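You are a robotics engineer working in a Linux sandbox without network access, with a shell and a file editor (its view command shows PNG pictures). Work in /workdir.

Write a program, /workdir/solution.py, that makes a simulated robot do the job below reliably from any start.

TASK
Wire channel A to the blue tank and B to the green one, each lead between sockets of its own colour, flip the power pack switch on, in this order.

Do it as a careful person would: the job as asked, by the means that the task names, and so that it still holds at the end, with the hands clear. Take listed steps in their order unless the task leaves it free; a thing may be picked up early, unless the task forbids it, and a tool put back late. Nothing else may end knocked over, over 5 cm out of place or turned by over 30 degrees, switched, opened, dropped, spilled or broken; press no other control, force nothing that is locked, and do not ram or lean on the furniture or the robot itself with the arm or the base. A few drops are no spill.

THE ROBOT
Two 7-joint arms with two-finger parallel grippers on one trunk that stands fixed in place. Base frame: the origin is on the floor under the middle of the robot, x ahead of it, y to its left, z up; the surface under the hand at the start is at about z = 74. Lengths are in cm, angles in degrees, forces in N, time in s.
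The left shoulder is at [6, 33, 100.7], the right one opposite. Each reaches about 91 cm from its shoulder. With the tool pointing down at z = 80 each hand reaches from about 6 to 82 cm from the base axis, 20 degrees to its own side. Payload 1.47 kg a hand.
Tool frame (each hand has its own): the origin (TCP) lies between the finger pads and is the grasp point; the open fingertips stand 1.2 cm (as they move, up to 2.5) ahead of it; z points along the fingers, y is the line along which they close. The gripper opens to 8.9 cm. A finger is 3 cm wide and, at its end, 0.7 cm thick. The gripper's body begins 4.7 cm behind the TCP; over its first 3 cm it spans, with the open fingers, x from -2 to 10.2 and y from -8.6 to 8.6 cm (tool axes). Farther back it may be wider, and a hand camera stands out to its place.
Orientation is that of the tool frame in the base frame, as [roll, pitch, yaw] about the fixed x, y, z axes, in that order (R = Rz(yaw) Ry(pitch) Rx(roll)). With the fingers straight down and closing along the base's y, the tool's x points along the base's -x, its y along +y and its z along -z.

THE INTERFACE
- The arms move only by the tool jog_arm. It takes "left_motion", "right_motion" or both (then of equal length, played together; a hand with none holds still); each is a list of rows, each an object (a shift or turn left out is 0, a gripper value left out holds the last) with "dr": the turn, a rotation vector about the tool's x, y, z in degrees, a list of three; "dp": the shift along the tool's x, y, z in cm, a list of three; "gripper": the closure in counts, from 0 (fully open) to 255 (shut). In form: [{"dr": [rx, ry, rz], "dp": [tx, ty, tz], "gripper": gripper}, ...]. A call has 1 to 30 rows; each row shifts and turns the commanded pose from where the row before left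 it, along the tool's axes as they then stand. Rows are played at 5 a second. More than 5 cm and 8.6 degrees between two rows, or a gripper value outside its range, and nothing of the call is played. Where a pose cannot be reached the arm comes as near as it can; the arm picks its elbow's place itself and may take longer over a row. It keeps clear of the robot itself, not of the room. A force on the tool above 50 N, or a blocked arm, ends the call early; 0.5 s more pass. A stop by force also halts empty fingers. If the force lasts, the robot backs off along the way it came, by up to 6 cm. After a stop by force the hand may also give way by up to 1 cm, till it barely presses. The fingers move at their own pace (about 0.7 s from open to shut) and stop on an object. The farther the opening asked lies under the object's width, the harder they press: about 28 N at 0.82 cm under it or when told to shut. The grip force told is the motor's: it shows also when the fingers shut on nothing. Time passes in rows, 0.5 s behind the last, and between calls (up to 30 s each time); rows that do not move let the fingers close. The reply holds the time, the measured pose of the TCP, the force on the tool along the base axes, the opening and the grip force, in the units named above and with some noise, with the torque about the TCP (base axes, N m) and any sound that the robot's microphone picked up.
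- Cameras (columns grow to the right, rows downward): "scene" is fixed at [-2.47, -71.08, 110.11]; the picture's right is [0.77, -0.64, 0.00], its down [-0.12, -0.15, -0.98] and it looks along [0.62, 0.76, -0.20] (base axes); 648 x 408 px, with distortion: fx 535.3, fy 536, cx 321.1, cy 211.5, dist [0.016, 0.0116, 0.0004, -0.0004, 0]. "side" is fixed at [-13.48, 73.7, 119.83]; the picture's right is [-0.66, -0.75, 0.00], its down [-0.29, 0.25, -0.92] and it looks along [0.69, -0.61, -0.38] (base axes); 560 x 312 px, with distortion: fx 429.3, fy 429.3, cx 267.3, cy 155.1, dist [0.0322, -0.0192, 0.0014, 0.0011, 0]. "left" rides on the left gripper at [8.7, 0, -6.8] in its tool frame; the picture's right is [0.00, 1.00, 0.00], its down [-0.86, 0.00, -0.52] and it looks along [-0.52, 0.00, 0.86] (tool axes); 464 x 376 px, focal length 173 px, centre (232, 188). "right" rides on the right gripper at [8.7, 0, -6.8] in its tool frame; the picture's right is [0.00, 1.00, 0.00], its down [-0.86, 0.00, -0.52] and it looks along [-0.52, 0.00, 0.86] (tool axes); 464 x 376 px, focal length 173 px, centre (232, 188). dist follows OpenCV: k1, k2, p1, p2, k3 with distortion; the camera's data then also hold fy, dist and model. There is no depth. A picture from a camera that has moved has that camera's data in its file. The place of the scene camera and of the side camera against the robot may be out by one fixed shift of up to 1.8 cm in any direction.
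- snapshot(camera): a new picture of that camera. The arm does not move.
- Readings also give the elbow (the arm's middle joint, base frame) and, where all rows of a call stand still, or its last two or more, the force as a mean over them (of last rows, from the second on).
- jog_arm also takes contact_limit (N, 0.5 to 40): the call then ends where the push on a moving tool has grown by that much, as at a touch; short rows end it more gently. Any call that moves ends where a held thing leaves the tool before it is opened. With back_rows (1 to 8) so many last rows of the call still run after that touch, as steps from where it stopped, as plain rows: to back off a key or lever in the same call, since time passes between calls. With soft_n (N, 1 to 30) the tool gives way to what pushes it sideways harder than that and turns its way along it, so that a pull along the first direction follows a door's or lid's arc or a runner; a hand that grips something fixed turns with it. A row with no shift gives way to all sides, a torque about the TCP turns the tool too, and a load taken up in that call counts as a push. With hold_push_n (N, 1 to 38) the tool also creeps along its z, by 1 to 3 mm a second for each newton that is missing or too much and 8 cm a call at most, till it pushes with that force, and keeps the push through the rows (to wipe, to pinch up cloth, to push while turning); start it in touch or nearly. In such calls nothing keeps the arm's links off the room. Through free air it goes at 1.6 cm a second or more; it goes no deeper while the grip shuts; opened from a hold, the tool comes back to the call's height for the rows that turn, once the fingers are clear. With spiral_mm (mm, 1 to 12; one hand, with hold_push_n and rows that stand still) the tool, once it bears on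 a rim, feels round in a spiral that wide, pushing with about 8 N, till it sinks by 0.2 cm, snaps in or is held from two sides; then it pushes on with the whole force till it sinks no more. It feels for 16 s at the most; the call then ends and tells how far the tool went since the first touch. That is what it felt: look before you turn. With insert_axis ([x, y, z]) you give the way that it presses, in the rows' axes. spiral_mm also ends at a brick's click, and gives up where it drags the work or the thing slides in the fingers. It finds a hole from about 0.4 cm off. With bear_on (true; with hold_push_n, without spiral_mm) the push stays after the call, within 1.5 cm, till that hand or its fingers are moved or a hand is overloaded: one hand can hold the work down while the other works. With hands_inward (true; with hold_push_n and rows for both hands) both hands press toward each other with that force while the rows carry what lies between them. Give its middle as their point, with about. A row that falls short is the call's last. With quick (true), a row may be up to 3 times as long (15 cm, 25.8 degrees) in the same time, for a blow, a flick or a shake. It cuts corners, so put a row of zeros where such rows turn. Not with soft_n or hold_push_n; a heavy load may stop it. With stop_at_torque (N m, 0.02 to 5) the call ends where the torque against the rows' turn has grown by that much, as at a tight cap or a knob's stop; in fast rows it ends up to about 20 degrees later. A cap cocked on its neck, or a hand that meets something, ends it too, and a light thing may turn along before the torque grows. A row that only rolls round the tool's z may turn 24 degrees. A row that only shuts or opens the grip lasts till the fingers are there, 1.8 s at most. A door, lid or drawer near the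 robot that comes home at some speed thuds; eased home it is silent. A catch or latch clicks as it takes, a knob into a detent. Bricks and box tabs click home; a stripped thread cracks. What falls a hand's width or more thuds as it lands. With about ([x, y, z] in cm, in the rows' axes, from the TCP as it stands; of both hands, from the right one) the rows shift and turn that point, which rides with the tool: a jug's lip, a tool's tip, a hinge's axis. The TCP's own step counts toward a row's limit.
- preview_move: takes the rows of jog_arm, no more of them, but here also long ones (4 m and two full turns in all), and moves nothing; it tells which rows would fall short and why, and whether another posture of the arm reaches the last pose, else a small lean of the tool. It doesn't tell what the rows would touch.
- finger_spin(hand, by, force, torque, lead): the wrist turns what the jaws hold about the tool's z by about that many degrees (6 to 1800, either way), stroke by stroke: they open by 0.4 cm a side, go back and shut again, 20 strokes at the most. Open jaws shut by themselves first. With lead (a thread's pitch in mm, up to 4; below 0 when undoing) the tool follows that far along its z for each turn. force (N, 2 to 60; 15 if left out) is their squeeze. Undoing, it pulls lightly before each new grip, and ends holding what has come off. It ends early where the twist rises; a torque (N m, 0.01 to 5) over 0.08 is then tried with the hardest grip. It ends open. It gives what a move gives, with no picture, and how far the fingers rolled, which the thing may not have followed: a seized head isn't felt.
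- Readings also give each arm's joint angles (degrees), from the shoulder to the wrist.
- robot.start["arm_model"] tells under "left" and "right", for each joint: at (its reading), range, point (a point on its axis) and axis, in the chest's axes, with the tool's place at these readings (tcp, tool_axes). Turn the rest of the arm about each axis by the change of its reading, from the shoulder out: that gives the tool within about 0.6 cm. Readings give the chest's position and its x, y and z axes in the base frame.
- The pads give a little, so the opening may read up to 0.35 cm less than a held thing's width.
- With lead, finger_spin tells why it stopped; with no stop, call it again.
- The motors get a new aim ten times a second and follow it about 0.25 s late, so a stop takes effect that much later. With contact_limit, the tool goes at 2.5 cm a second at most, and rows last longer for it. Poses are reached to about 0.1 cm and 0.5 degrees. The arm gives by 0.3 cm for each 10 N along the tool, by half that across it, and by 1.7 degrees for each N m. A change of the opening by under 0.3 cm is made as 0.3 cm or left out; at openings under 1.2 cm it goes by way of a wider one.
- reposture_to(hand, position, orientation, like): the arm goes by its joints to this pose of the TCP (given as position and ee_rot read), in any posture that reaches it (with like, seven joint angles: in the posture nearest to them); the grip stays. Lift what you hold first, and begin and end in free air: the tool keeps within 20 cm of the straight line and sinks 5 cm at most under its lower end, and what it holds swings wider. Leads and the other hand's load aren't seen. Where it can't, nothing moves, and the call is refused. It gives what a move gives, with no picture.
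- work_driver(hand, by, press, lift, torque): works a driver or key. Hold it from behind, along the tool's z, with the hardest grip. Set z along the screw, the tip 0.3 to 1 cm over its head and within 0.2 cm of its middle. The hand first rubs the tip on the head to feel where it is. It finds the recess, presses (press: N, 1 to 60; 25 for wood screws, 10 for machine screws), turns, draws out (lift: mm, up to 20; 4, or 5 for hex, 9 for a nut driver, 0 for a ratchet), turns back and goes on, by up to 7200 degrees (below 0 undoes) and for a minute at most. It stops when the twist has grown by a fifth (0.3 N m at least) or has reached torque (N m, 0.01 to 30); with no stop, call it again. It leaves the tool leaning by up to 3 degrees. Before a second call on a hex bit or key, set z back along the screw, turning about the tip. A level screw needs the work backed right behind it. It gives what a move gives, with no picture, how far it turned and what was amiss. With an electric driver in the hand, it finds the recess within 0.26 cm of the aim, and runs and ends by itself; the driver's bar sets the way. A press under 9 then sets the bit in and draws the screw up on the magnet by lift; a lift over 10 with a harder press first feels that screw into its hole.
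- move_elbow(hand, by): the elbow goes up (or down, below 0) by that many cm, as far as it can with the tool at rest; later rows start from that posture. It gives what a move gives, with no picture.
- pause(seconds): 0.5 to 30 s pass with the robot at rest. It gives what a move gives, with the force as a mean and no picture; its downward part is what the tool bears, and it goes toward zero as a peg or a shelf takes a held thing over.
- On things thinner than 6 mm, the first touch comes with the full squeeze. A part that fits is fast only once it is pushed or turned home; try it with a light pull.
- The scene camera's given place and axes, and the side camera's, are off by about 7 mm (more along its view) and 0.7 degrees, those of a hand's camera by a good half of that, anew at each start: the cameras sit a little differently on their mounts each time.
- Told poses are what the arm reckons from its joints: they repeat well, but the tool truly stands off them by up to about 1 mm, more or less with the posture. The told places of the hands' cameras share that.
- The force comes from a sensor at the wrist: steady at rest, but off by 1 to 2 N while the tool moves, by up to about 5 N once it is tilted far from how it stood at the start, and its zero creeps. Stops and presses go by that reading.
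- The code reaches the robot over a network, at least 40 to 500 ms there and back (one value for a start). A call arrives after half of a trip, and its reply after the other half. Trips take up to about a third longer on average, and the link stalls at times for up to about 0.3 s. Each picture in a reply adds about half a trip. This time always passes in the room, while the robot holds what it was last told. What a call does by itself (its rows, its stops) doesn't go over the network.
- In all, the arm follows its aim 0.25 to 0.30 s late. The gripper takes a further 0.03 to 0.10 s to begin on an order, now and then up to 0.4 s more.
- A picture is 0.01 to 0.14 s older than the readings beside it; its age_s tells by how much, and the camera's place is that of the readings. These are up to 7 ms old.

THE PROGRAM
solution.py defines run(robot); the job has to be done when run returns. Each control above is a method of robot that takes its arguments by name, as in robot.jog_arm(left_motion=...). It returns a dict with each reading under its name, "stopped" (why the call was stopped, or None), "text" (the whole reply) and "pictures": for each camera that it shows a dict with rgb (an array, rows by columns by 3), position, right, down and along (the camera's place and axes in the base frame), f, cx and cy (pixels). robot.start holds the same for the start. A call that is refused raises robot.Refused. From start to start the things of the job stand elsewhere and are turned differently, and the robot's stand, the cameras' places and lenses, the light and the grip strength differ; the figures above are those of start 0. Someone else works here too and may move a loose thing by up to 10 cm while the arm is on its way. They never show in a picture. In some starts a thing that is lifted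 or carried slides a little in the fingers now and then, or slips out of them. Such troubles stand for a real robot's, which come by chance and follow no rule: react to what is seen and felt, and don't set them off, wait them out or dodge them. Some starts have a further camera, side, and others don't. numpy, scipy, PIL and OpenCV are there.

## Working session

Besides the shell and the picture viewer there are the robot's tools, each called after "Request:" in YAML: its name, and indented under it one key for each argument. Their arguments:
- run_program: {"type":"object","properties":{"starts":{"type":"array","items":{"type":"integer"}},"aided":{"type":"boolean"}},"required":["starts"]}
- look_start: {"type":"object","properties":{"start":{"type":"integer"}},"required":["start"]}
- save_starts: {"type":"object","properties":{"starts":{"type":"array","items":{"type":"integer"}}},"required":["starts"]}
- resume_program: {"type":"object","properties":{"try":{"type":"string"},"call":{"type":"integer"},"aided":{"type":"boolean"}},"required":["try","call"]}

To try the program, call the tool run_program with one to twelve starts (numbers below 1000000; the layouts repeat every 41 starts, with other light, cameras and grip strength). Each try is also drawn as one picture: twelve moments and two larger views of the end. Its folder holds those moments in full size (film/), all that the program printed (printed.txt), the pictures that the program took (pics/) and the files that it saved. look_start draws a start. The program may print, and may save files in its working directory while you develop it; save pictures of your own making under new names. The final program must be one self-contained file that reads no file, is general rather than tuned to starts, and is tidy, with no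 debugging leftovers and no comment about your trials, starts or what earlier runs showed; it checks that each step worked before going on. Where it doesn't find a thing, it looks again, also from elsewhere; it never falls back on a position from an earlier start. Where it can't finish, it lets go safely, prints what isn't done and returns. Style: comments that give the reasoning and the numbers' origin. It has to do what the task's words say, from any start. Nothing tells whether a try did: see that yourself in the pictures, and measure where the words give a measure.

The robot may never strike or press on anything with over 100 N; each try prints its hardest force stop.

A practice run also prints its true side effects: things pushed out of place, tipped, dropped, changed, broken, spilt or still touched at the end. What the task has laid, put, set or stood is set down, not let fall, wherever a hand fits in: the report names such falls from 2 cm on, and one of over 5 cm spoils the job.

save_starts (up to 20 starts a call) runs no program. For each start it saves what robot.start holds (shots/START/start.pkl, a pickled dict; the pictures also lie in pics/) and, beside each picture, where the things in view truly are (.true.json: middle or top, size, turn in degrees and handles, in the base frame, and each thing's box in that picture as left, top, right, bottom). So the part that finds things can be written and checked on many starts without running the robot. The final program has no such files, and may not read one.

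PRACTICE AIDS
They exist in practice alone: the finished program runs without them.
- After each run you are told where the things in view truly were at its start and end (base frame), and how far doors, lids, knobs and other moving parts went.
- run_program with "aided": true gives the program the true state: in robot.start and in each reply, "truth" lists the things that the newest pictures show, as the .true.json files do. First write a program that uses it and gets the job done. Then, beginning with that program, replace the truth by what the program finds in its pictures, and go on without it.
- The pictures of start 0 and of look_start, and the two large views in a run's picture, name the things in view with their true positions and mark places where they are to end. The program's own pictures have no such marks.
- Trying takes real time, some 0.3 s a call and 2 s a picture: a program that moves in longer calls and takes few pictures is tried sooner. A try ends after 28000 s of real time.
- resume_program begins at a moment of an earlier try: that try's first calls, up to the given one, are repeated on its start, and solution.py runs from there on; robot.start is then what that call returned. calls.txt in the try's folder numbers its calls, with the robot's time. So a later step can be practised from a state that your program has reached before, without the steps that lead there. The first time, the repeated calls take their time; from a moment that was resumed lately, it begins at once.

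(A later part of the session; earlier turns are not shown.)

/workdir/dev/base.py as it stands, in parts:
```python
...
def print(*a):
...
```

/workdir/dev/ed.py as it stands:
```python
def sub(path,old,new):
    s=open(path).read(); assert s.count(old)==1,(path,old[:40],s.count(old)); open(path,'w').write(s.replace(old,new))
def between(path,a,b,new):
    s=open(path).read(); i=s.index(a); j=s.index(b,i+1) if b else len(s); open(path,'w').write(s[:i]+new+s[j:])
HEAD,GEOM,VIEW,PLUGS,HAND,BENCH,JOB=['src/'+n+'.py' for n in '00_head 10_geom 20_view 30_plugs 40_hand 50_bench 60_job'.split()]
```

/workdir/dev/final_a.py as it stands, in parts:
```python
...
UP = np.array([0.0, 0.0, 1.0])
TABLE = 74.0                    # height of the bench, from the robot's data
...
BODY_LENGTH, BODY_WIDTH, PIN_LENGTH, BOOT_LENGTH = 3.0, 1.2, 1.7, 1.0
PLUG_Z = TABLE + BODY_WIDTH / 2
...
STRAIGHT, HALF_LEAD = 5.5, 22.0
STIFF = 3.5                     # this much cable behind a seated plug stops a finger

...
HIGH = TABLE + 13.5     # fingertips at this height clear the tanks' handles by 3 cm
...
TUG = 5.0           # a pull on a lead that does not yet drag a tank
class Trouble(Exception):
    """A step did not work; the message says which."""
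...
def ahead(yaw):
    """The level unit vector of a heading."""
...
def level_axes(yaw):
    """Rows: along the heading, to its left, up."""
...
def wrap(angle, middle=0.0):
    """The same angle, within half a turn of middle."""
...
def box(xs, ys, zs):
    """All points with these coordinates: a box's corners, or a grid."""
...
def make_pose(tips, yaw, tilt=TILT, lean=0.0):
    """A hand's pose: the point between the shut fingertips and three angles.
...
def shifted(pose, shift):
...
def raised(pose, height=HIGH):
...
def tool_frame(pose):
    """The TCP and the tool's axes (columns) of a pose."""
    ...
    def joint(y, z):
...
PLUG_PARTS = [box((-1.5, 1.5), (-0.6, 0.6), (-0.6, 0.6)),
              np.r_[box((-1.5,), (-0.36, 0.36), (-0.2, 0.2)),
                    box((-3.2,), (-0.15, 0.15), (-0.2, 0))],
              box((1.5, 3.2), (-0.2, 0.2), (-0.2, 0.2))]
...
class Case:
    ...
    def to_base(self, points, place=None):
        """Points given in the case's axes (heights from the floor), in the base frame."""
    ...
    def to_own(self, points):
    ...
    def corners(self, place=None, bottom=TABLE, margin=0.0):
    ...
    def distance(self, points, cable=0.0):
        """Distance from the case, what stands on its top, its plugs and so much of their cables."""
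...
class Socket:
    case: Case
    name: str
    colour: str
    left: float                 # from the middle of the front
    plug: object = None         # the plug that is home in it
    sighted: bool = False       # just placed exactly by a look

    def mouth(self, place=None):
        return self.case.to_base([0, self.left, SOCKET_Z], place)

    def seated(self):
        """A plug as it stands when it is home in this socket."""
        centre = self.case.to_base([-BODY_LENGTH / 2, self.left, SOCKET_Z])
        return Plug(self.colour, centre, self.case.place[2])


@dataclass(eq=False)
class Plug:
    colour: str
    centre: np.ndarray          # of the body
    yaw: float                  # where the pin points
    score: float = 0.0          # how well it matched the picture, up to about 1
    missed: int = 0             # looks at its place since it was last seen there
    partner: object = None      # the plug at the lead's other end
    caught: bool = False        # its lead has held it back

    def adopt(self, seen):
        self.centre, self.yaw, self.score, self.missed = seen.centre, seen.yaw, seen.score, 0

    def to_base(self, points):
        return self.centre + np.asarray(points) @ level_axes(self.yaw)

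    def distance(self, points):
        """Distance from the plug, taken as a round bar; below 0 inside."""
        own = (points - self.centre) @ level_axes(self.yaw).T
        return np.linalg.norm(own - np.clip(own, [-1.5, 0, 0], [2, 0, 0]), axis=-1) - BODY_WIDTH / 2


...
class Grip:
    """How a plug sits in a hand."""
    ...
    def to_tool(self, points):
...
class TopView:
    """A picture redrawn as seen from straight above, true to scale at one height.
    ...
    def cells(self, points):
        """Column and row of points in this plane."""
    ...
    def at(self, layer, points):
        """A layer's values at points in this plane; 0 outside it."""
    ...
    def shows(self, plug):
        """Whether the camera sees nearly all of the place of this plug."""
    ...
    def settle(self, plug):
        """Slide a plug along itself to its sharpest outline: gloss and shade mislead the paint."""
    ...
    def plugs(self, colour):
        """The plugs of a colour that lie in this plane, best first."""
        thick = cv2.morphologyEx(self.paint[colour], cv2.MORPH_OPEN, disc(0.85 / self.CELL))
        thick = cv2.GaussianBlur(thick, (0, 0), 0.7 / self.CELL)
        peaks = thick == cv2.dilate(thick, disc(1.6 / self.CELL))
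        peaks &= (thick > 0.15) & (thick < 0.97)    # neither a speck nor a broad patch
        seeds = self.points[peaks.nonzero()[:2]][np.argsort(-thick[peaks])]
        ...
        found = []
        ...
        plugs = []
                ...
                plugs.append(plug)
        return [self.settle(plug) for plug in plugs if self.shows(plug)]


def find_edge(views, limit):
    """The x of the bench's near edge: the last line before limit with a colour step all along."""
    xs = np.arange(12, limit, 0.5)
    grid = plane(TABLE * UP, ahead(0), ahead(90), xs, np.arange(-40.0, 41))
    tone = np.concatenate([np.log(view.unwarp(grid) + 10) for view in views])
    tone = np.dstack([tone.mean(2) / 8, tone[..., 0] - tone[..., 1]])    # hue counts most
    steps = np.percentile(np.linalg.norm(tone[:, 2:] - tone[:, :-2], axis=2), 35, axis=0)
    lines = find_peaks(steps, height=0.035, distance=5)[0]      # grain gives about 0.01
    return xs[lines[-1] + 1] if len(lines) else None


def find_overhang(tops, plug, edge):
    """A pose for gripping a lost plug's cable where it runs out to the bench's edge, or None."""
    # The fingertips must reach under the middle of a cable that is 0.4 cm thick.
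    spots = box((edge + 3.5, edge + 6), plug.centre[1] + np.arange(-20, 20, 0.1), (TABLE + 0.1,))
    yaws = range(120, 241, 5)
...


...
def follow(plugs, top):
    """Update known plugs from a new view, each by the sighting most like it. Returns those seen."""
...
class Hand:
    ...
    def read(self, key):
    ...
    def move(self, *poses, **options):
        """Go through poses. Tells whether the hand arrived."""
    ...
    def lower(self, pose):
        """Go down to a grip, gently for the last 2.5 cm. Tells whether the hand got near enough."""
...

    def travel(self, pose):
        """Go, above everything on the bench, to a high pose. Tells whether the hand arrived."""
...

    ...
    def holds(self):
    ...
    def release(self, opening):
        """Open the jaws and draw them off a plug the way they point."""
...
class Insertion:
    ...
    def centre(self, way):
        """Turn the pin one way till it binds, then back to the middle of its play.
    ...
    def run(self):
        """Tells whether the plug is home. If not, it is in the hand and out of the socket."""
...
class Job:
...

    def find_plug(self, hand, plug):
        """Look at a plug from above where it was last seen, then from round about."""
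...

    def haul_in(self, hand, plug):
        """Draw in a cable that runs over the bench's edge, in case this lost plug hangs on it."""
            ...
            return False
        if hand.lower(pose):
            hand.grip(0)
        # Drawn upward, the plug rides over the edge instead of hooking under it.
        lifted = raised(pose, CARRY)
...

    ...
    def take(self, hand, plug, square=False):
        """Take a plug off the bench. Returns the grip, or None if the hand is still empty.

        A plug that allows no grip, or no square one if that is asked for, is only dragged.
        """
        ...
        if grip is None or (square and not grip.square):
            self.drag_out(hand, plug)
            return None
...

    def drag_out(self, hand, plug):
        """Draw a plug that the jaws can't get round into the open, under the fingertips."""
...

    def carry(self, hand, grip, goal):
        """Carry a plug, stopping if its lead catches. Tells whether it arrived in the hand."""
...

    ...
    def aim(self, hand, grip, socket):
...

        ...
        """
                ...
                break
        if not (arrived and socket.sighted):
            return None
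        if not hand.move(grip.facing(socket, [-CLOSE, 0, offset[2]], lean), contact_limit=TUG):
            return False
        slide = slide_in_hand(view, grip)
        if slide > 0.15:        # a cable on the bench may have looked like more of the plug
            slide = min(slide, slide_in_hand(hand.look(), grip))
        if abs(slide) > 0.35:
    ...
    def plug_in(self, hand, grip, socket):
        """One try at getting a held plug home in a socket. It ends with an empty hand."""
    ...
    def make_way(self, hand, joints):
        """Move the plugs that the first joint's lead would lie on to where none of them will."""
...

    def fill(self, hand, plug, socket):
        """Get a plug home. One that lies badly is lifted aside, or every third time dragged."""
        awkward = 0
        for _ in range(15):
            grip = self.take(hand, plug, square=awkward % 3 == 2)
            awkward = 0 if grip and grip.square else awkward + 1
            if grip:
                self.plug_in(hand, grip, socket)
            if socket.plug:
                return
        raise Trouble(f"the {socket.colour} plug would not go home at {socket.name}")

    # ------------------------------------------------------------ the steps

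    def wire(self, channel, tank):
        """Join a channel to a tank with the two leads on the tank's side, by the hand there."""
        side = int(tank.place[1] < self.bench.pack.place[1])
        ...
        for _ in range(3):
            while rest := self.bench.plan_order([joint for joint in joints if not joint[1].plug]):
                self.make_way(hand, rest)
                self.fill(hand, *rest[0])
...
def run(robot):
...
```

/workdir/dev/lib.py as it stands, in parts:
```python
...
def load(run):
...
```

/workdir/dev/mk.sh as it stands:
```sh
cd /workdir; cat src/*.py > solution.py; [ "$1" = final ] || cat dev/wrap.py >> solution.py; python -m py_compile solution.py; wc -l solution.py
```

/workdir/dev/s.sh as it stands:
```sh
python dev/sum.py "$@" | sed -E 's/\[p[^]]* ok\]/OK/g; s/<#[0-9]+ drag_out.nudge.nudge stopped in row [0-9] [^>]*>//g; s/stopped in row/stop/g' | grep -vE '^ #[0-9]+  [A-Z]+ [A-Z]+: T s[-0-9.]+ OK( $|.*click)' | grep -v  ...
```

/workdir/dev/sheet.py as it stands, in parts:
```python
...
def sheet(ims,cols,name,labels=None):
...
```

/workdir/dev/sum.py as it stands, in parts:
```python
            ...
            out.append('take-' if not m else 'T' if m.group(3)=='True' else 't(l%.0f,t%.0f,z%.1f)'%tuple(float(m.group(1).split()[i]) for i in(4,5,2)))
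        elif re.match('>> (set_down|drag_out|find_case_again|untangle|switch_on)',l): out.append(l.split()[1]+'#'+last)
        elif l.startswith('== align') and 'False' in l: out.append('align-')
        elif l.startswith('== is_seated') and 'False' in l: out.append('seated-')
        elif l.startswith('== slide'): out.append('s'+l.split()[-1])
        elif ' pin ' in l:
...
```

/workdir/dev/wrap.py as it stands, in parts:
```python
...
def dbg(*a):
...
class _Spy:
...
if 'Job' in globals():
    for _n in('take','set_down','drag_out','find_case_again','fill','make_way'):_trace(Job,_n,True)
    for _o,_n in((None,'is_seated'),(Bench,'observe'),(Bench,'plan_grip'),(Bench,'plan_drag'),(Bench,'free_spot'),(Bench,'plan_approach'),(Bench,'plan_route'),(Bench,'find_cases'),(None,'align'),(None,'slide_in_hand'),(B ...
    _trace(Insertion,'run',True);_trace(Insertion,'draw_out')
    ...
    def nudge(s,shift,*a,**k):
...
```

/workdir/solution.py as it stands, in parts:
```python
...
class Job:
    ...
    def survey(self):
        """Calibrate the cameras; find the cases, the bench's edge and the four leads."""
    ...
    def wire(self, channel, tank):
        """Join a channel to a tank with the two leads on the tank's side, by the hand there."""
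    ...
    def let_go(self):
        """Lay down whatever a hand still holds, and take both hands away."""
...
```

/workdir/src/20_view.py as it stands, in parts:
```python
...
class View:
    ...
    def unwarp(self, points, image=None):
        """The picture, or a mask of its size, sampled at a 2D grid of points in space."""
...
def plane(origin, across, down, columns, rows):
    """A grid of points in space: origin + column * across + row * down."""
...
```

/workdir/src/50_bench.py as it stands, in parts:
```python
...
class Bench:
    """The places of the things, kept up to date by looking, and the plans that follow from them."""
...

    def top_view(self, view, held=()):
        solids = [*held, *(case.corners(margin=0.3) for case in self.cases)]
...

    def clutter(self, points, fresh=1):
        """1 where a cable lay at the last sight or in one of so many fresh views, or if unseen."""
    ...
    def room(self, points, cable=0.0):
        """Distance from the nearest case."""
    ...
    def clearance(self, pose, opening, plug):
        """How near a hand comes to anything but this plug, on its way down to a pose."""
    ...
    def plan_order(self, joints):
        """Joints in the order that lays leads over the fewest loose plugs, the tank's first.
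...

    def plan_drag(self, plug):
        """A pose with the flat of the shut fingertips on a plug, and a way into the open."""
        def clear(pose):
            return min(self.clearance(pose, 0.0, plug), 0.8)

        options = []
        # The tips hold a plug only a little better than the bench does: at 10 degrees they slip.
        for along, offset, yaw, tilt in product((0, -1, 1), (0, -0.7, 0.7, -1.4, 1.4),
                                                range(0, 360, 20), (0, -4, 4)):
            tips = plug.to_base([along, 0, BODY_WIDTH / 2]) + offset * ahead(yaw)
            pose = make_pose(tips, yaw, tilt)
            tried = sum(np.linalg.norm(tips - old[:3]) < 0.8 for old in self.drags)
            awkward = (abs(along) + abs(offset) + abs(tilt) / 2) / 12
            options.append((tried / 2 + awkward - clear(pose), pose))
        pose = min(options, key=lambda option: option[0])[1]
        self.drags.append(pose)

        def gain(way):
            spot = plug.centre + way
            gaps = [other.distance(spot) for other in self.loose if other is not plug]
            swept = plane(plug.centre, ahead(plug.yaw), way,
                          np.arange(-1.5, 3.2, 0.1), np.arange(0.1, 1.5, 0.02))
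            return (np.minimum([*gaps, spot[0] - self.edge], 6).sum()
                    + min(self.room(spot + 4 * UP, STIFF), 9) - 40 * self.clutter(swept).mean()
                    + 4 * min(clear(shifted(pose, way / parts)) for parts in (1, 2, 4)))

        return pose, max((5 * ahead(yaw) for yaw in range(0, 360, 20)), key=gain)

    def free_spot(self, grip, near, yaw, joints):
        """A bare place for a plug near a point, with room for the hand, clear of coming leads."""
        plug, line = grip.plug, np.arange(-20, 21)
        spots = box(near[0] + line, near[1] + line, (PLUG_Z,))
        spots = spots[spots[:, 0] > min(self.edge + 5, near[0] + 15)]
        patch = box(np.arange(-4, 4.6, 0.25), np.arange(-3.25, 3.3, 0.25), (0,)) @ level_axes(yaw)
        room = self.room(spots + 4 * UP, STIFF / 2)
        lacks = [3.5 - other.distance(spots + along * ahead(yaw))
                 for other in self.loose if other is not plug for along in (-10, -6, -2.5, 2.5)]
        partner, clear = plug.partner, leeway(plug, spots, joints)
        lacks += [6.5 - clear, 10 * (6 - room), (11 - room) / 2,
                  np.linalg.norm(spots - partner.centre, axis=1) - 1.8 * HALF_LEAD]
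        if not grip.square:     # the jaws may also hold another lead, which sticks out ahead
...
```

View /workdir/view/a.png

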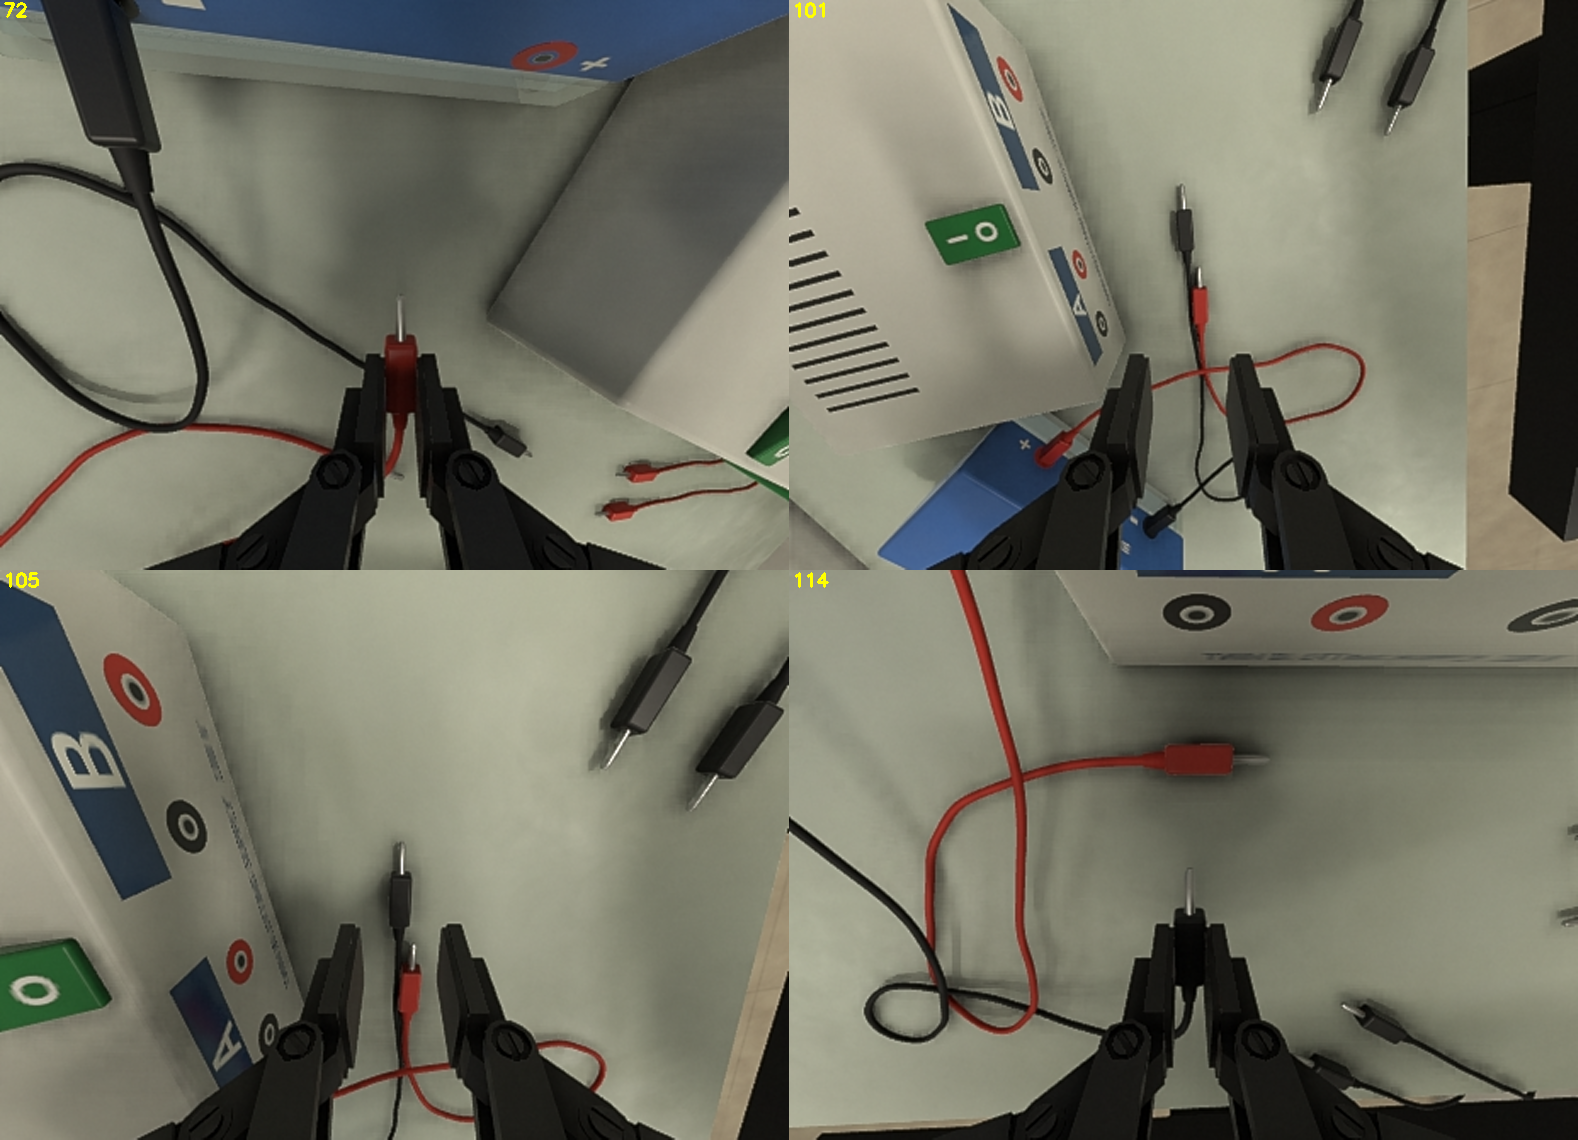

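```bash
cd /workdir && python - <<'E'
exec(open('dev/ed.py').read())
# --- data
sub(HEAD,'''STIFF = 3.5 ''','''CABLE_GRIP = TABLE + 0.1        # fingertips here reach under the middle of a 0.4 cm cable
STIFF = 3.5 ''')
sub(GEOM,'''    sighted: bool = False       # just placed exactly by a look
''','''    sighted: bool = False       # just placed exactly by a look
    delays: int = 0             # how often it was left empty because a plug lay under it
''')
sub(GEOM,'''        return Plug(self.colour, centre, self.case.place[2])
''','''        return Plug(self.colour, centre, self.case.place[2])

    def overhangs(self, plug):
        """Whether a plug in this socket would keep the fingers from this one on the bench."""
        inward, left, _ = self.case.to_own(plug.centre)
        return -BODY_LENGTH - BOOT_LENGTH - STIFF < inward < 0 and abs(left - self.left) < 4
''')
sub(GEOM,'''    caught: bool = False        # its lead has held it back
''','''    caught: bool = False        # its lead has held it back
    dragged: bool = False       # the last try at dislodging it was a drag
''')
# --- seeing
sub(PLUGS,'''        return [self.settle(plug) for plug in plugs if self.shows(plug)]
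''','''        return [self.settle(plug) for plug in plugs if self.shows(plug)]

    def trace(self, plug):
        """Points 1 cm apart on the cable behind a plug, each with its heading toward the plug."""
        cable = cv2.GaussianBlur(self.cables * self.paint[plug.colour][..., 1], (0, 0), 1.5)
        point, yaw = plug.to_base([-3, 0, 0]), plug.yaw
        for _ in range(14):     # farther on, it may be rising toward a socket
            cover, yaw = max((self.at(cable, point - np.outer(np.arange(0.5, 2.5, 0.1), ahead(way)))
                              .mean(), way) for way in yaw + np.arange(-36, 37, 3))
            if cover < 0.25:
                return
            point = point - ahead(yaw)
            yield point, yaw
''')
sub(PLUGS,'''    # The fingertips must reach under the middle of a cable that is 0.4 cm thick.
    spots = box((edge + 3.5, edge + 6), plug.centre[1] + np.arange(-20, 20, 0.1), (TABLE + 0.1,))''','''    spots = box((edge + 3.5, edge + 6), plug.centre[1] + np.arange(-20, 20, 0.1), (CABLE_GRIP,))''')
# --- bench
between(BENCH,'    def top_view(self','    def clutter(self','''    def top_view(self, view, grip=None):
        """The bench in a view, less what the cases, their plugs and a held plug hide."""
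        solids = [case.corners(margin=0.3) for case in self.cases]
        solids += [socket.seated().to_base(1.4 * PLUG_PARTS[0])
                   for case in self.cases for socket in case.sockets if socket.plug]
        solids += [view.tcp + grip.to_tool(1.4 * part) @ view.axes.T for part in PLUG_PARTS if grip]
        eye = view.eye()
        top = TopView(view, np.r_[eye[:2], PLUG_Z], min(1.6 * (eye[2] - TABLE), 45), solids,
                      self.edge + 0.3)
        self.tops = [top] + self.tops[:11]
        return top

    def observe(self, hand, grip=None):
        """Look from where the hand is, past any plug in it. Returns the loose plugs seen."""
        lying = [plug for plug in self.loose if not (grip and plug is grip.plug)]
        return follow(lying, self.top_view(hand.look(), grip))

    def would_fence_in(self, view, grip, socket):
        """Whether a view shows a plug on the bench that this held one would stand over."""
        top = self.top_view(view, grip)
        return any(socket.overhangs(plug) for colour in top.paint for plug in top.plugs(colour))

''')
between(BENCH,'    def plan_drag(self','    def free_spot(self','''    def plan_drag(self, plug):
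        """A pose with the flat of the shut fingertips on a plug, or None if they can't reach it."""
        options = []
        # The tips hold a plug only a little better than the bench does: at 10 degrees they slip.
        for along, offset, yaw, tilt in product((0, -1, 1), (0, -0.7, 0.7, -1.4, 1.4),
                                                range(0, 360, 20), (0, -4, 4)):
            tips = plug.to_base([along, 0, BODY_WIDTH / 2]) + offset * ahead(yaw)
            pose = make_pose(tips, yaw, tilt)
            tried = sum(np.linalg.norm(tips - old[:3]) < 0.8 for old in self.drags)
            awkward = (abs(along) + abs(offset) + abs(tilt) / 2) / 12
            clear = self.clearance(pose, 0.0, plug)
            if clear > 0:
                options.append((tried / 2 + awkward - min(clear, 0.8), pose))
        if not options:
            return None
        self.drags.append(min(options, key=lambda option: option[0])[1])
        return self.drags[-1]

    def plan_tow(self, plug):
        """A pose for gripping a plug's cable at the first place where it lies free, or None."""
        sides = np.arange(1.1, 2.4, 0.12)
        swept = box(np.arange(-1.7, 1.8, 0.12), np.r_[sides, -sides], (0,))
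        for (point, yaw), turn in product(self.tops[0].trace(plug), (0, 180)):
            pose = raised(make_pose(point, yaw + turn, 0), CABLE_GRIP)
            if (self.clutter(point + swept @ level_axes(yaw)).mean() < 0.02
                    and self.clearance(pose, 3.0, plug) > 0.45):
                return pose
        return None

    def way_out(self, plug, pose, length):
        """The shift of this length that brings a plug into the open, with the hand at a pose."""
        def gain(way):
            spot = plug.centre + way
            gaps = [other.distance(spot) for other in self.loose if other is not plug]
            swept = plane(plug.centre, ahead(plug.yaw), way,
                          np.arange(-1.5, 3.2, 0.1), np.arange(0.1, 1.5, 0.02))
            clear = [self.clearance(shifted(pose, way / parts), 0.0, plug) for parts in (1, 2, 4)]
            return (np.minimum([*gaps, spot[0] - self.edge], 6).sum() + 4 * min(*clear, 0.8)
                    + min(self.room(spot + 4 * UP, STIFF), 9) - 40 * self.clutter(swept).mean())

        return max((length * ahead(yaw) for yaw in range(0, 360, 20)), key=gain)

''')
# --- job
between(JOB,'    def find_plug(self','    def haul_in(self','''    def look_at(self, hand, plug, forward=-5, left=0, turn=0, up=0):
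        """Look from above a plug's last place. Returns the loose plugs seen.

        With the fingers 5 cm back, the camera is nearly plumb over the plug.
        """
        tips = plug.to_base([forward, left, 0])
        hand.travel(raised(make_pose(tips, plug.yaw + turn), HIGH + up))
        return self.bench.observe(hand)

    def review(self, hand, plugs):
        """See where these plugs lie now: a lead that was moved has dragged plugs about."""
        seen = []
        for plug in plugs:
            if plug not in seen:
                seen += self.look_at(hand, plug)

    def find_plug(self, hand, plug):
        """Look for a plug where it was last seen, then from round about."""
        looks = ((-5, 0, 0, 0), (3, 0, 0, 4), (0, 0, 60, 8), (8, 0, 0, 14),
                 (-10, 10, -40, 14), (-10, -10, 40, 14), (-22, 0, 0, 14))
        for _ in range(4):
            for look in looks:
                if plug in self.look_at(hand, plug, *look):
                    return
                plug.missed += not self.bench.tops[0].shows(plug)      # a hidden place counts too
            if not self.haul_in(hand, plug):
                break
        raise Trouble(f"a {plug.colour} plug was not found again")

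''')
s=open(JOB).read(); s=s.replace('self.drag_out(hand, plug)','self.dislodge(hand, plug)'); open(JOB,'w').write(s)
sub(JOB,'is asked for, is only dragged.','is asked for, is only dislodged.')
between(JOB,'    def drag_out(self','    def carry(self','''    def dislodge(self, hand, plug):
        """Get a plug that the jaws can't get round into the open, in two ways by turns."""
        if plug.dragged and self.tow(hand, plug):
            plug.dragged = False
        elif self.drag(hand, plug):
            plug.dragged = True
        else:
            self.tow(hand, plug)

    def drag(self, hand, plug):
        """Draw a plug along under the shut fingertips. Tells whether they got to it."""
        pose = self.bench.plan_drag(plug)
        if pose is None or not hand.travel(raised(pose)):
            return False
        way = self.bench.way_out(plug, pose, 5)
        hand.grip(0)
        if not hand.move(shifted(pose, 0.8 * UP), contact_limit=8):
            return False
        hand.nudge(-1.3 * UP, 0.15, contact_limit=3)
        hand.nudge(-0.22 * UP)      # the arm gives 0.03 cm a newton: a press of 7 N
        hand.nudge(way, 0.08, contact_limit=12)     # over 0.5 cm a second, the plug judders
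        hand.nudge(UP)
        return True

    def tow(self, hand, plug):
        """Draw a plug along by its cable, which is stiff. Tells whether the jaws got the cable."""
        self.look_at(hand, plug, forward=-14)       # so that the fingers hide none of the cable
        pose = self.bench.plan_tow(plug)
        if pose is None or not hand.travel(raised(pose)):
            return False
        way = self.bench.way_out(plug, pose, 7)
        held = hand.pinch(pose)
        if held:
            hand.nudge(0.3 * UP)
            hand.nudge(way, contact_limit=TUG)
        hand.release(3.0)
        return held

''')
sub(JOB,'''        if hand.lower(pose):
            hand.grip(0)
        # Drawn upward''','''        hand.pinch(pose)
        # Drawn upward''')
sub(HAND,'''    def travel(self, pose):''','''    def pinch(self, pose):
        """Go down over a cable and shut the jaws. Tells whether they hold it."""
        self.grip(3.0)
        if self.lower(pose):
            self.grip(0)
        return self.holds()

    def travel(self, pose):''')
sub(JOB,'''        if not (arrived and socket.sighted):
            return None
''','''        if not (arrived and socket.sighted):
            return None
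        # The lead in hand may have swept another plug under the socket.
        if socket.delays < 2 and self.bench.would_fence_in(view, grip, socket):
            socket.delays += 1
            return False
''')
between(JOB,'    def fill(self','    # ------------------------------------------------------------ the steps','''    def fill(self, hand, plug, socket):
        """Get a plug home, unless another one turns out to need moving first.

        A plug that lies badly is lifted aside, or every third time dislodged.
        """
        awkward, delays = 0, socket.delays
        for _ in range(15):
            grip = self.take(hand, plug, square=awkward % 3 == 2)
            awkward = 0 if grip and grip.square else awkward + 1
            if grip:
                self.plug_in(hand, grip, socket)
            if socket.plug or socket.delays > delays:
                return
        raise Trouble(f"the {socket.colour} plug would not go home at {socket.name}")

''')
sub(JOB,'''            while rest := self.bench.plan_order([joint for joint in joints if not joint[1].plug]):
                self.make_way(hand, rest)''','''            while rest := [joint for joint in joints if not joint[1].plug]:
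                self.review(hand, [plug for plug, _ in rest])
                rest = self.bench.plan_order(rest)
                self.make_way(hand, rest)''')
# dev
sub('dev/wrap.py',"'drag_out',","'drag','tow',")
sub('dev/wrap.py',"(Bench,'plan_drag'),","(Bench,'plan_drag'),(Bench,'plan_tow'),(Bench,'way_out'),(Bench,'would_fence_in'),")
sub('dev/sum.py',"set_down|drag_out|","set_down|drag|tow|")
sub('dev/sum.py',"        elif l.startswith('== slide')","        elif l.startswith('== would_fence') and l.strip().endswith('True'): out.append('FENCE')\n        elif l.startswith('== slide')")
sub('dev/s.sh',"drag_out.nudge","drag.nudge")
E
cat > dev/tr.py <<'E'
exec(open('/workdir/dev/lib.py').read())
import re
ims=[];lab=[]
for spec in sys.argv[1:]:
    r,*I=spec.split(':');L,cams,V=load('runs/'+r)
    for i in map(int,I):
        v=V[i];e=v.eye();top=TopView(v,np.r_[e[:2],PLUG_Z],25,[],0)
        im=v.unwarp(top.points).clip(0,255).astype(np.uint8).copy()
        for c in top.paint:
            for p in top.plugs(c):
                cv2.circle(im,tuple(map(int,top.cells(p.centre))),3,(0,255,255),-1)
                for q,y in top.trace(p): cv2.circle(im,tuple(map(int,top.cells(q))),1,(0,255,0) if c=='black' else (255,255,0),-1)
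        ims.append(im);lab.append(r[9:]+' %d'%i)
sheet(ims,4,'view/a.png',lab)
E
python dev/tr.py 048_start57:40:47:52:14:33 047_start110:27:34 047_start108:39:42:14 047_start192:50:34
```

```text
(no output)
```

View /workdir/view/a.png

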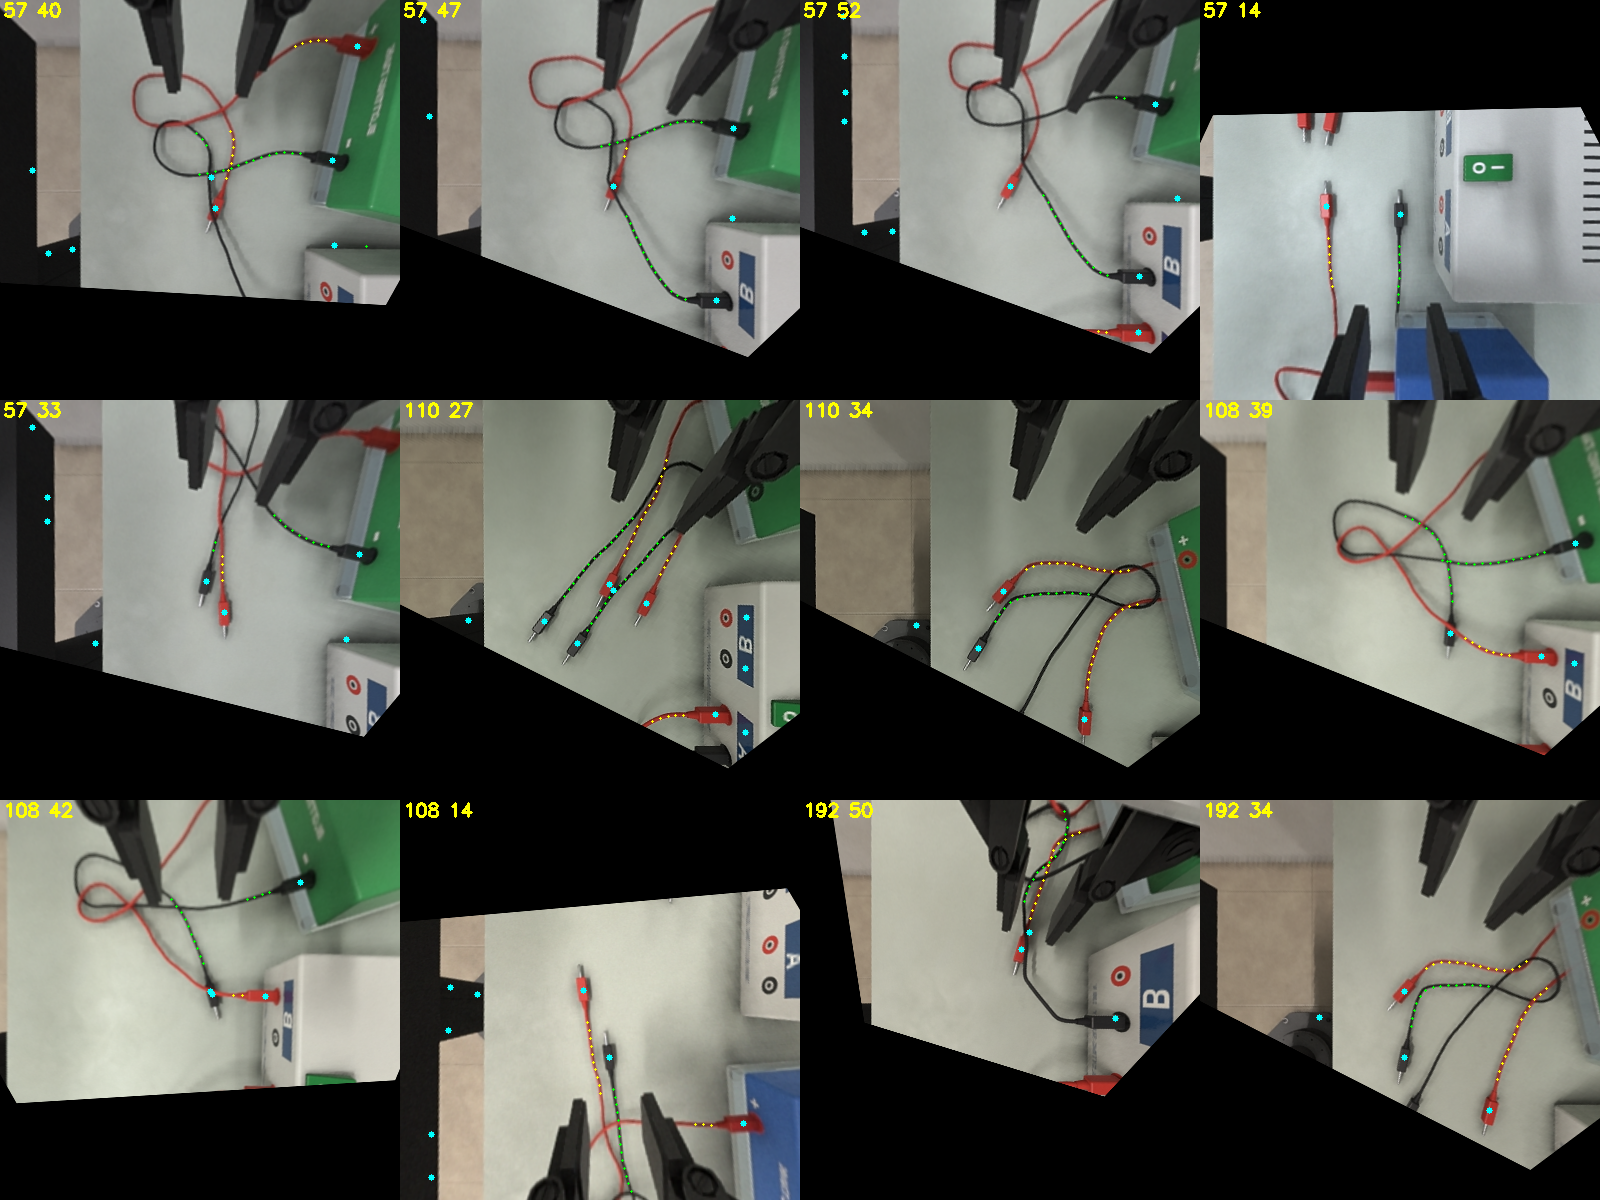

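```bash
cd /workdir && python - <<'E'
exec(open('dev/ed.py').read())
between(PLUGS,'        cable = cv2.GaussianBlur(self.cables','def find_edge','''        # Any thin line counts; the colour decides at a crossing.
        cable = cv2.GaussianBlur(self.cables * (0.5 + self.paint[plug.colour][..., 1]), (0, 0), 1.5)
        point, yaw, piece = plug.to_base([-3, 0, 0]), plug.yaw, np.arange(0.5, 2.5, 0.1)[:, None]
        for _ in range(14):     # farther on, it may be rising toward a socket
            cover, yaw = max((self.at(cable, point - piece * ahead(way)).mean(), way)
                             for way in yaw + np.arange(-36, 37, 3))
            if cover < 0.2:
                return
            point = point - ahead(yaw)
            yield point, yaw


''')
E
python dev/tr.py 048_start57:40:47:52:14:33 047_start110:27:34 047_start108:14
cat > dev/fence.py <<'E'
exec(open('/workdir/dev/lib.py').read())
import re
from multiprocessing import Pool
def job(run):
    try: L,cams,V=load(run)
    except Exception as e: return []
    b=Bench();out=[];txt=open(run+'/dbg.txt').read()
    S={(s.name,s.colour):s for c in b.cases for s in c.sockets}
    pat=r'<(\w+) (black|red) \[([^]]*)\]>'
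    for m in list(re.finditer(pat,txt))[::-1]: S[m.group(1),m.group(2)].case.place=np.array(m.group(3).split(),float)
    if any(c.place is None for c in b.cases): return []
    v=None
    for l in txt.split('\n'):
        if l.startswith('== find_edge') and 'None' not in l: b.edge=float(l.split()[-1])
        m=re.search(r'SNAP (\d+) \w+ (.*)',l)
        if m: i=int(m.group(1));v=V[i] if m.group(2).endswith('aim') else None
        m=re.search(pat,l)
        if m and l.startswith('== is_seated') and 'True' in l: S[m.group(1),m.group(2)].plug=True
        if m and l.startswith('== align') and 'True' in l and v:
            s=S[m.group(1),m.group(2)];s.case.place=np.array(m.group(3).split(),float)
            g=Grip(None,None,3,True,np.array([.25,0,2.2]),level_axes(0)@tool_frame(make_pose([0,0,0],0))[1])
            t=time.time();top=b.top_view(v,g)
            P=[(p.colour,s.case.to_own(p.centre)[:2].round(1)-[0,s.left],round(p.score,2)) for c in top.paint for p in top.plugs(c) if s.overhangs(p)]
            out.append((run.split('/')[-1],i,s.name,s.colour,P,round(time.time()-t,1)))
    return out
if __name__=='__main__':
    runs=sum((sorted(glob.glob('/workdir/runs/%s_*'%r)) for r in sys.argv[1:]),[])
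    R=sum(Pool(2).map(job,runs),[]);print(len(R),max(r[5] for r in R))
    for r in R:
        if r[4]: print(*r)
E
python dev/fence.py 048 047 044 030 027
```

```text
292 2.5
048_start233 32 green red [('black', array([-5.7,  2.2]), np.float64(0.58))] 0.5
048_start274 36 green black [('black', array([-4. , -3.4]), np.float64(0.7))] 1.1
047_start110 39 green red [('black', array([-3.5, -2.2]), np.float64(0.79)), ('black', array([-4.3,  2.4]), np.float64(0.55))] 1.1
047_start192 39 green red [('black', array([-4.4,  0.4]), np.float64(0.8))] 0.9
044_start110 40 green red [('black', array([-5.8,  1. ]), np.float64(0.62))] 0.8
044_start60 8 blue black [('black', array([-6.4, -2.3]), np.float64(0.73))] 0.4
030_start28 36 green red [('black', array([-5.9,  1.1]), np.float64(0.55))] 0.5
030_start28 44 green black [('black', array([-6. , -3.6]), np.float64(0.65))] 0.8
027_start51 39 blue red [('red', array([-7.4, -1.7]), np.float64(0.68))] 0.8
```

View /workdir/view/a.png

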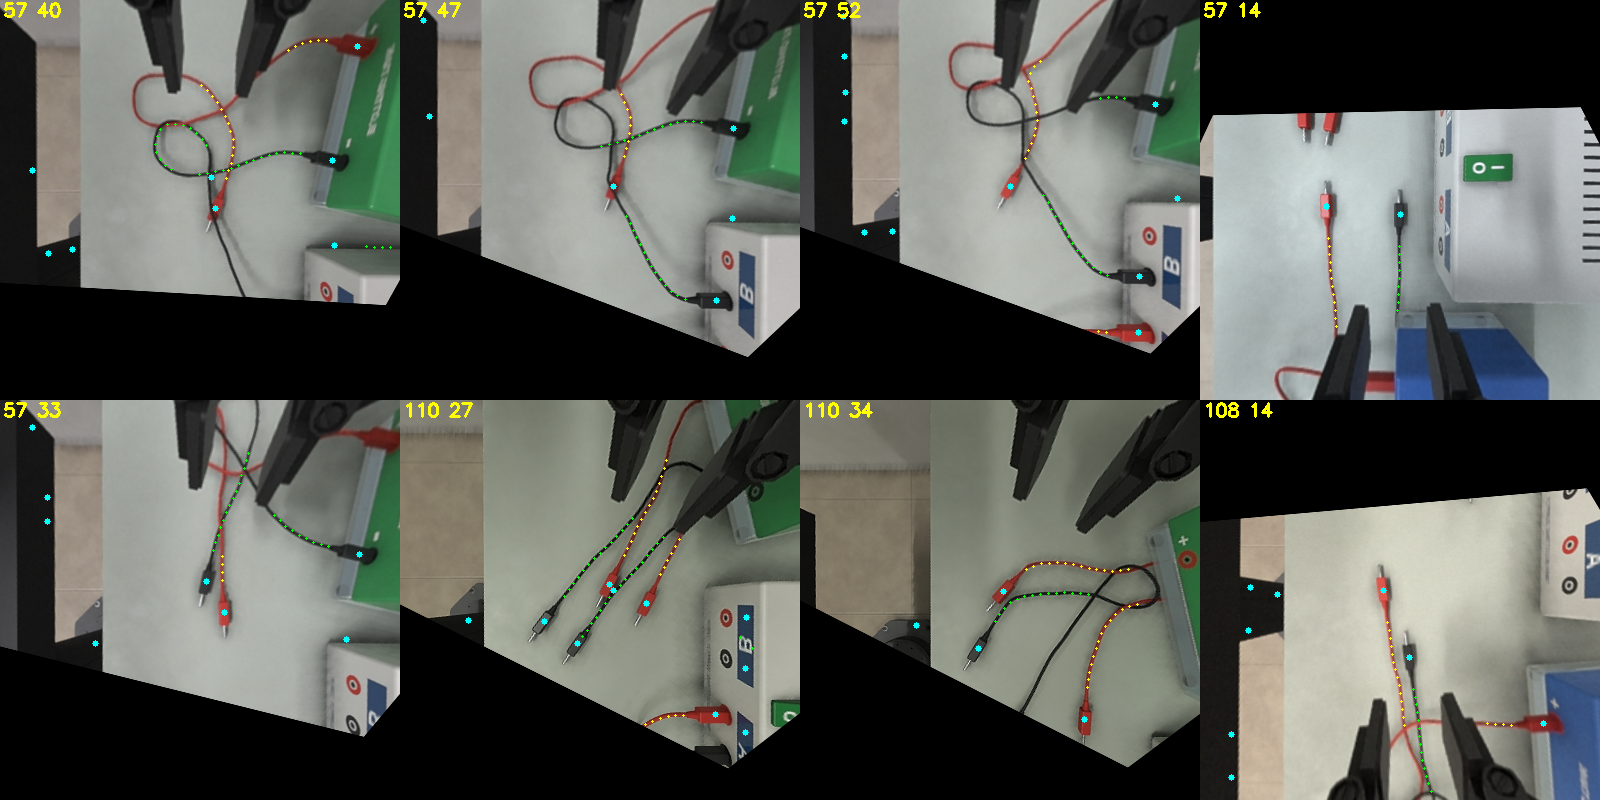

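```bash
cd /workdir && python - <<'E'
exec(open('dev/ed.py').read())
sub(BENCH,'''        return any(socket.overhangs(plug) for colour in top.paint for plug in top.plugs(colour))
''','''        # From so low, a cable in the air looks thick enough to score up to 0.8.
        return any(plug.score > 0.82 and socket.overhangs(plug)
                   for colour in top.paint for plug in top.plugs(colour))
''')
E
cat > dev/xtow.py <<'E'

Job.review=lambda *a:None
def _wf(s,view,grip,socket):
    top=s.top_view(view,grip);dbg('UNDER',[(p.colour,p.score) for c in top.paint for p in top.plugs(c) if socket.overhangs(p)]);return False
Bench.would_fence_in=_wf
def _x(robot):
    job=Job(robot); job.survey()
    try: job.wire('A',job.bench.tanks[0]);print('ok')
    except Trouble as t: print(t)
    job.let_go()
_run=_x
E
sh dev/mk.sh; cat dev/xtow.py >> solution.py
```

```text
1764 solution.py
```

Request:
run_program:
  starts: [32,73]
  aided: true

```text
start 32: the program ran to its end; ended at 272 s after 161 calls; force stops 0; side effects: none; picture: runs/050_start32/film.png
truly, at the start (base frame, cm): red lead middle [39.5, 28.0, 74.2]; red plug middle [35.8, 12.6, 74.6], turned 87.0 degrees; red plug middle [40.8, 12.2, 74.6], turned 89.0 degrees; black lead middle [50.1, 13.1, 74.2]; black plug middle [42.9, -1.1, 74.6], turned 76.0 degrees; black plug middle [47.7, -2.6, 74.6], turned 70.0 degrees; black lead middle [25.1, -20.1, 71.9]; black plug middle [31.4, -6.1, 74.6], turned -120.0 degrees; black plug middle [35.5, -8.9, 74.6], turned -97.0 degrees; red lead middle [48.8, -35.5, 74.2]; red plug middle [42.5, -20.9, 74.6], turned 107.0 degrees; red plug middle [47.3, -19.7, 74.6], turned 99.0 degrees; power pack switch middle [57.0, -5.7, 83.4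], turned to -12.0 degrees (shut -12.0, open 12.0); blue blotting tank middle [67.4, 19.1, 79.3], turned -64.0 degrees; power pack middle [63.6, -6.2, 78.6], turned -95.0 degrees
truly, at the end (base frame, cm): red lead middle [47.8, 7.3, 75.6]; red plug middle [63.9, 10.5, 78.8], turned 118.0 degrees; red plug middle [53.9, -4.6, 74.6], turned 70.0 degrees; black lead middle [43.7, 12.7, 75.9]; black plug middle [58.5, 21.2, 78.8], turned 134.0 degrees; black plug middle [54.0, 1.7, 78.8], turned -5.0 degrees; black lead middle [25.1, -20.1, 71.9]; black plug middle [31.4, -6.1, 74.6], turned -120.0 degrees; black plug middle [35.5, -8.9, 74.6], turned -97.0 degrees; red lead middle [48.8, -35.5, 74.2]; red plug middle [42.5, -20.9, 74.6], turned 107.0 degrees; red plug middle [47.3, -19.7, 74.6], turned 99.0 degrees; power pack switch middle [57.0, -5.7, 83.4], turned to -12.0 degrees (shut -12.0, open 12.0); green blotting tank middle [57.6, -32.8, 79.3], turned -95.0 degrees
truly, parts that move: power pack switch turns from -12 (shut) to 12 (open) degrees: -12 at the start, -12 to -12 on the way, -12 at the end
a red plug was not found again

start 73: the program ran to its end; ended at 348 s after 189 calls; force stops 0; side effects: none; picture: runs/050_start73/film.png
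truly, at the start (base frame, cm): red lead middle [39.5, 28.0, 74.2]; red plug middle [35.8, 12.6, 74.6], turned 87.0 degrees; red plug middle [40.8, 12.2, 74.6], turned 89.0 degrees; black lead middle [50.1, 13.1, 74.2]; black plug middle [42.9, -1.1, 74.6], turned 76.0 degrees; black plug middle [47.7, -2.6, 74.6], turned 70.0 degrees; black lead middle [25.1, -20.1, 71.9]; black plug middle [31.4, -6.1, 74.6], turned -121.0 degrees; black plug middle [35.5, -8.9, 74.6], turned -98.0 degrees; red lead middle [48.8, -35.5, 74.2]; red plug middle [42.5, -20.9, 74.6], turned 107.0 degrees; red plug middle [47.3, -19.7, 74.6], turned 99.0 degrees; power pack switch middle [57.0, -5.7, 83.4], turned to -12.0 degrees (shut -12.0, open 12.0); green blotting tank middle [57.6, -32.8, 79.3], turned -95.0 degrees; power pack middle [63.6, -6.2, 78.6], turned -95.0 degrees
truly, at the end (base frame, cm): red lead middle [46.6, 8.5, 76.2]; red plug middle [63.5, 10.5, 78.8], turned 116.0 degrees; red plug middle [53.7, -2.5, 78.8], turned -140.0 degrees; black lead middle [43.8, 13.1, 76.1]; black plug middle [58.3, 21.4, 78.8], turned 150.0 degrees; black plug middle [54.1, 1.7, 78.8], turned 108.0 degrees; black lead middle [25.1, -20.1, 71.9]; black plug middle [31.4, -6.1, 74.6], turned -121.0 degrees; black plug middle [35.5, -8.9, 74.6], turned -98.0 degrees; red lead middle [48.8, -35.5, 74.2]; red plug middle [42.5, -20.9, 74.6], turned 107.0 degrees; red plug middle [47.3, -19.7, 74.6], turned 99.0 degrees; power pack switch middle [57.0, -5.7, 83.4], turned to -12.0 degrees (shut -12.0, open 12.0); green blotting tank middle [57.6, -32.8, 79.3], turned -95.0 degrees
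truly, parts that move: power pack switch turns from -12 (shut) to 12 (open) degrees: -12 at the start, -12 to -12 on the way, -12 at the end
ok
```

```bash
cd /workdir; sh dev/s.sh 050; grep -hE "UNDER|plan_tow|way_out|plan_drag|== tow|== drag" runs/050*/dbg.txt | cut -c1-200
```

```text
050_start32 t 272/454 
 #45  BLUE RED: T s0.02 [p5 r6 t7.4 d1.63 F18,2,8 M-3,1] OK 
 #126  A RED: drag#129 tow#129 take-
   a red plug was not found again
050_start73 t 348/577 
 #115  A RED: drag#118  take- t(l10,t-0,z74.5) set_down#139 T s0.02 OK
   ok
UNDER []
UNDER []
UNDER [('red', np.float64(0.9496442369993868))]
== plan_drag [<red [51.35  1.7 ] -96>] -> None
== drag  -> False
== plan_tow [<red [51.35  1.76] -97>] -> [ 51.23  11.66  74.1  103.95   0.     0.  ]
== way_out [<red [51.35  1.76] -97> [ 51.23  11.66  74.1  103.95   0.     0.  ] 7] -> [-3.5  -6.06  0.  ]
== tow  -> True
UNDER []
UNDER []
UNDER [('red', np.float64(0.9521496182889424))]
== plan_drag [<red [50.68  1.3 ] -100>] -> [49.8  -0.89 75.2  60.    0.    4.  ]
== way_out [<red [50.68  1.3 ] -100> [49.8  -0.89 75.2  60.    0.    4.  ] 5] -> [-2.5  -4.33  0.  ]
== drag  -> True
UNDER []
```

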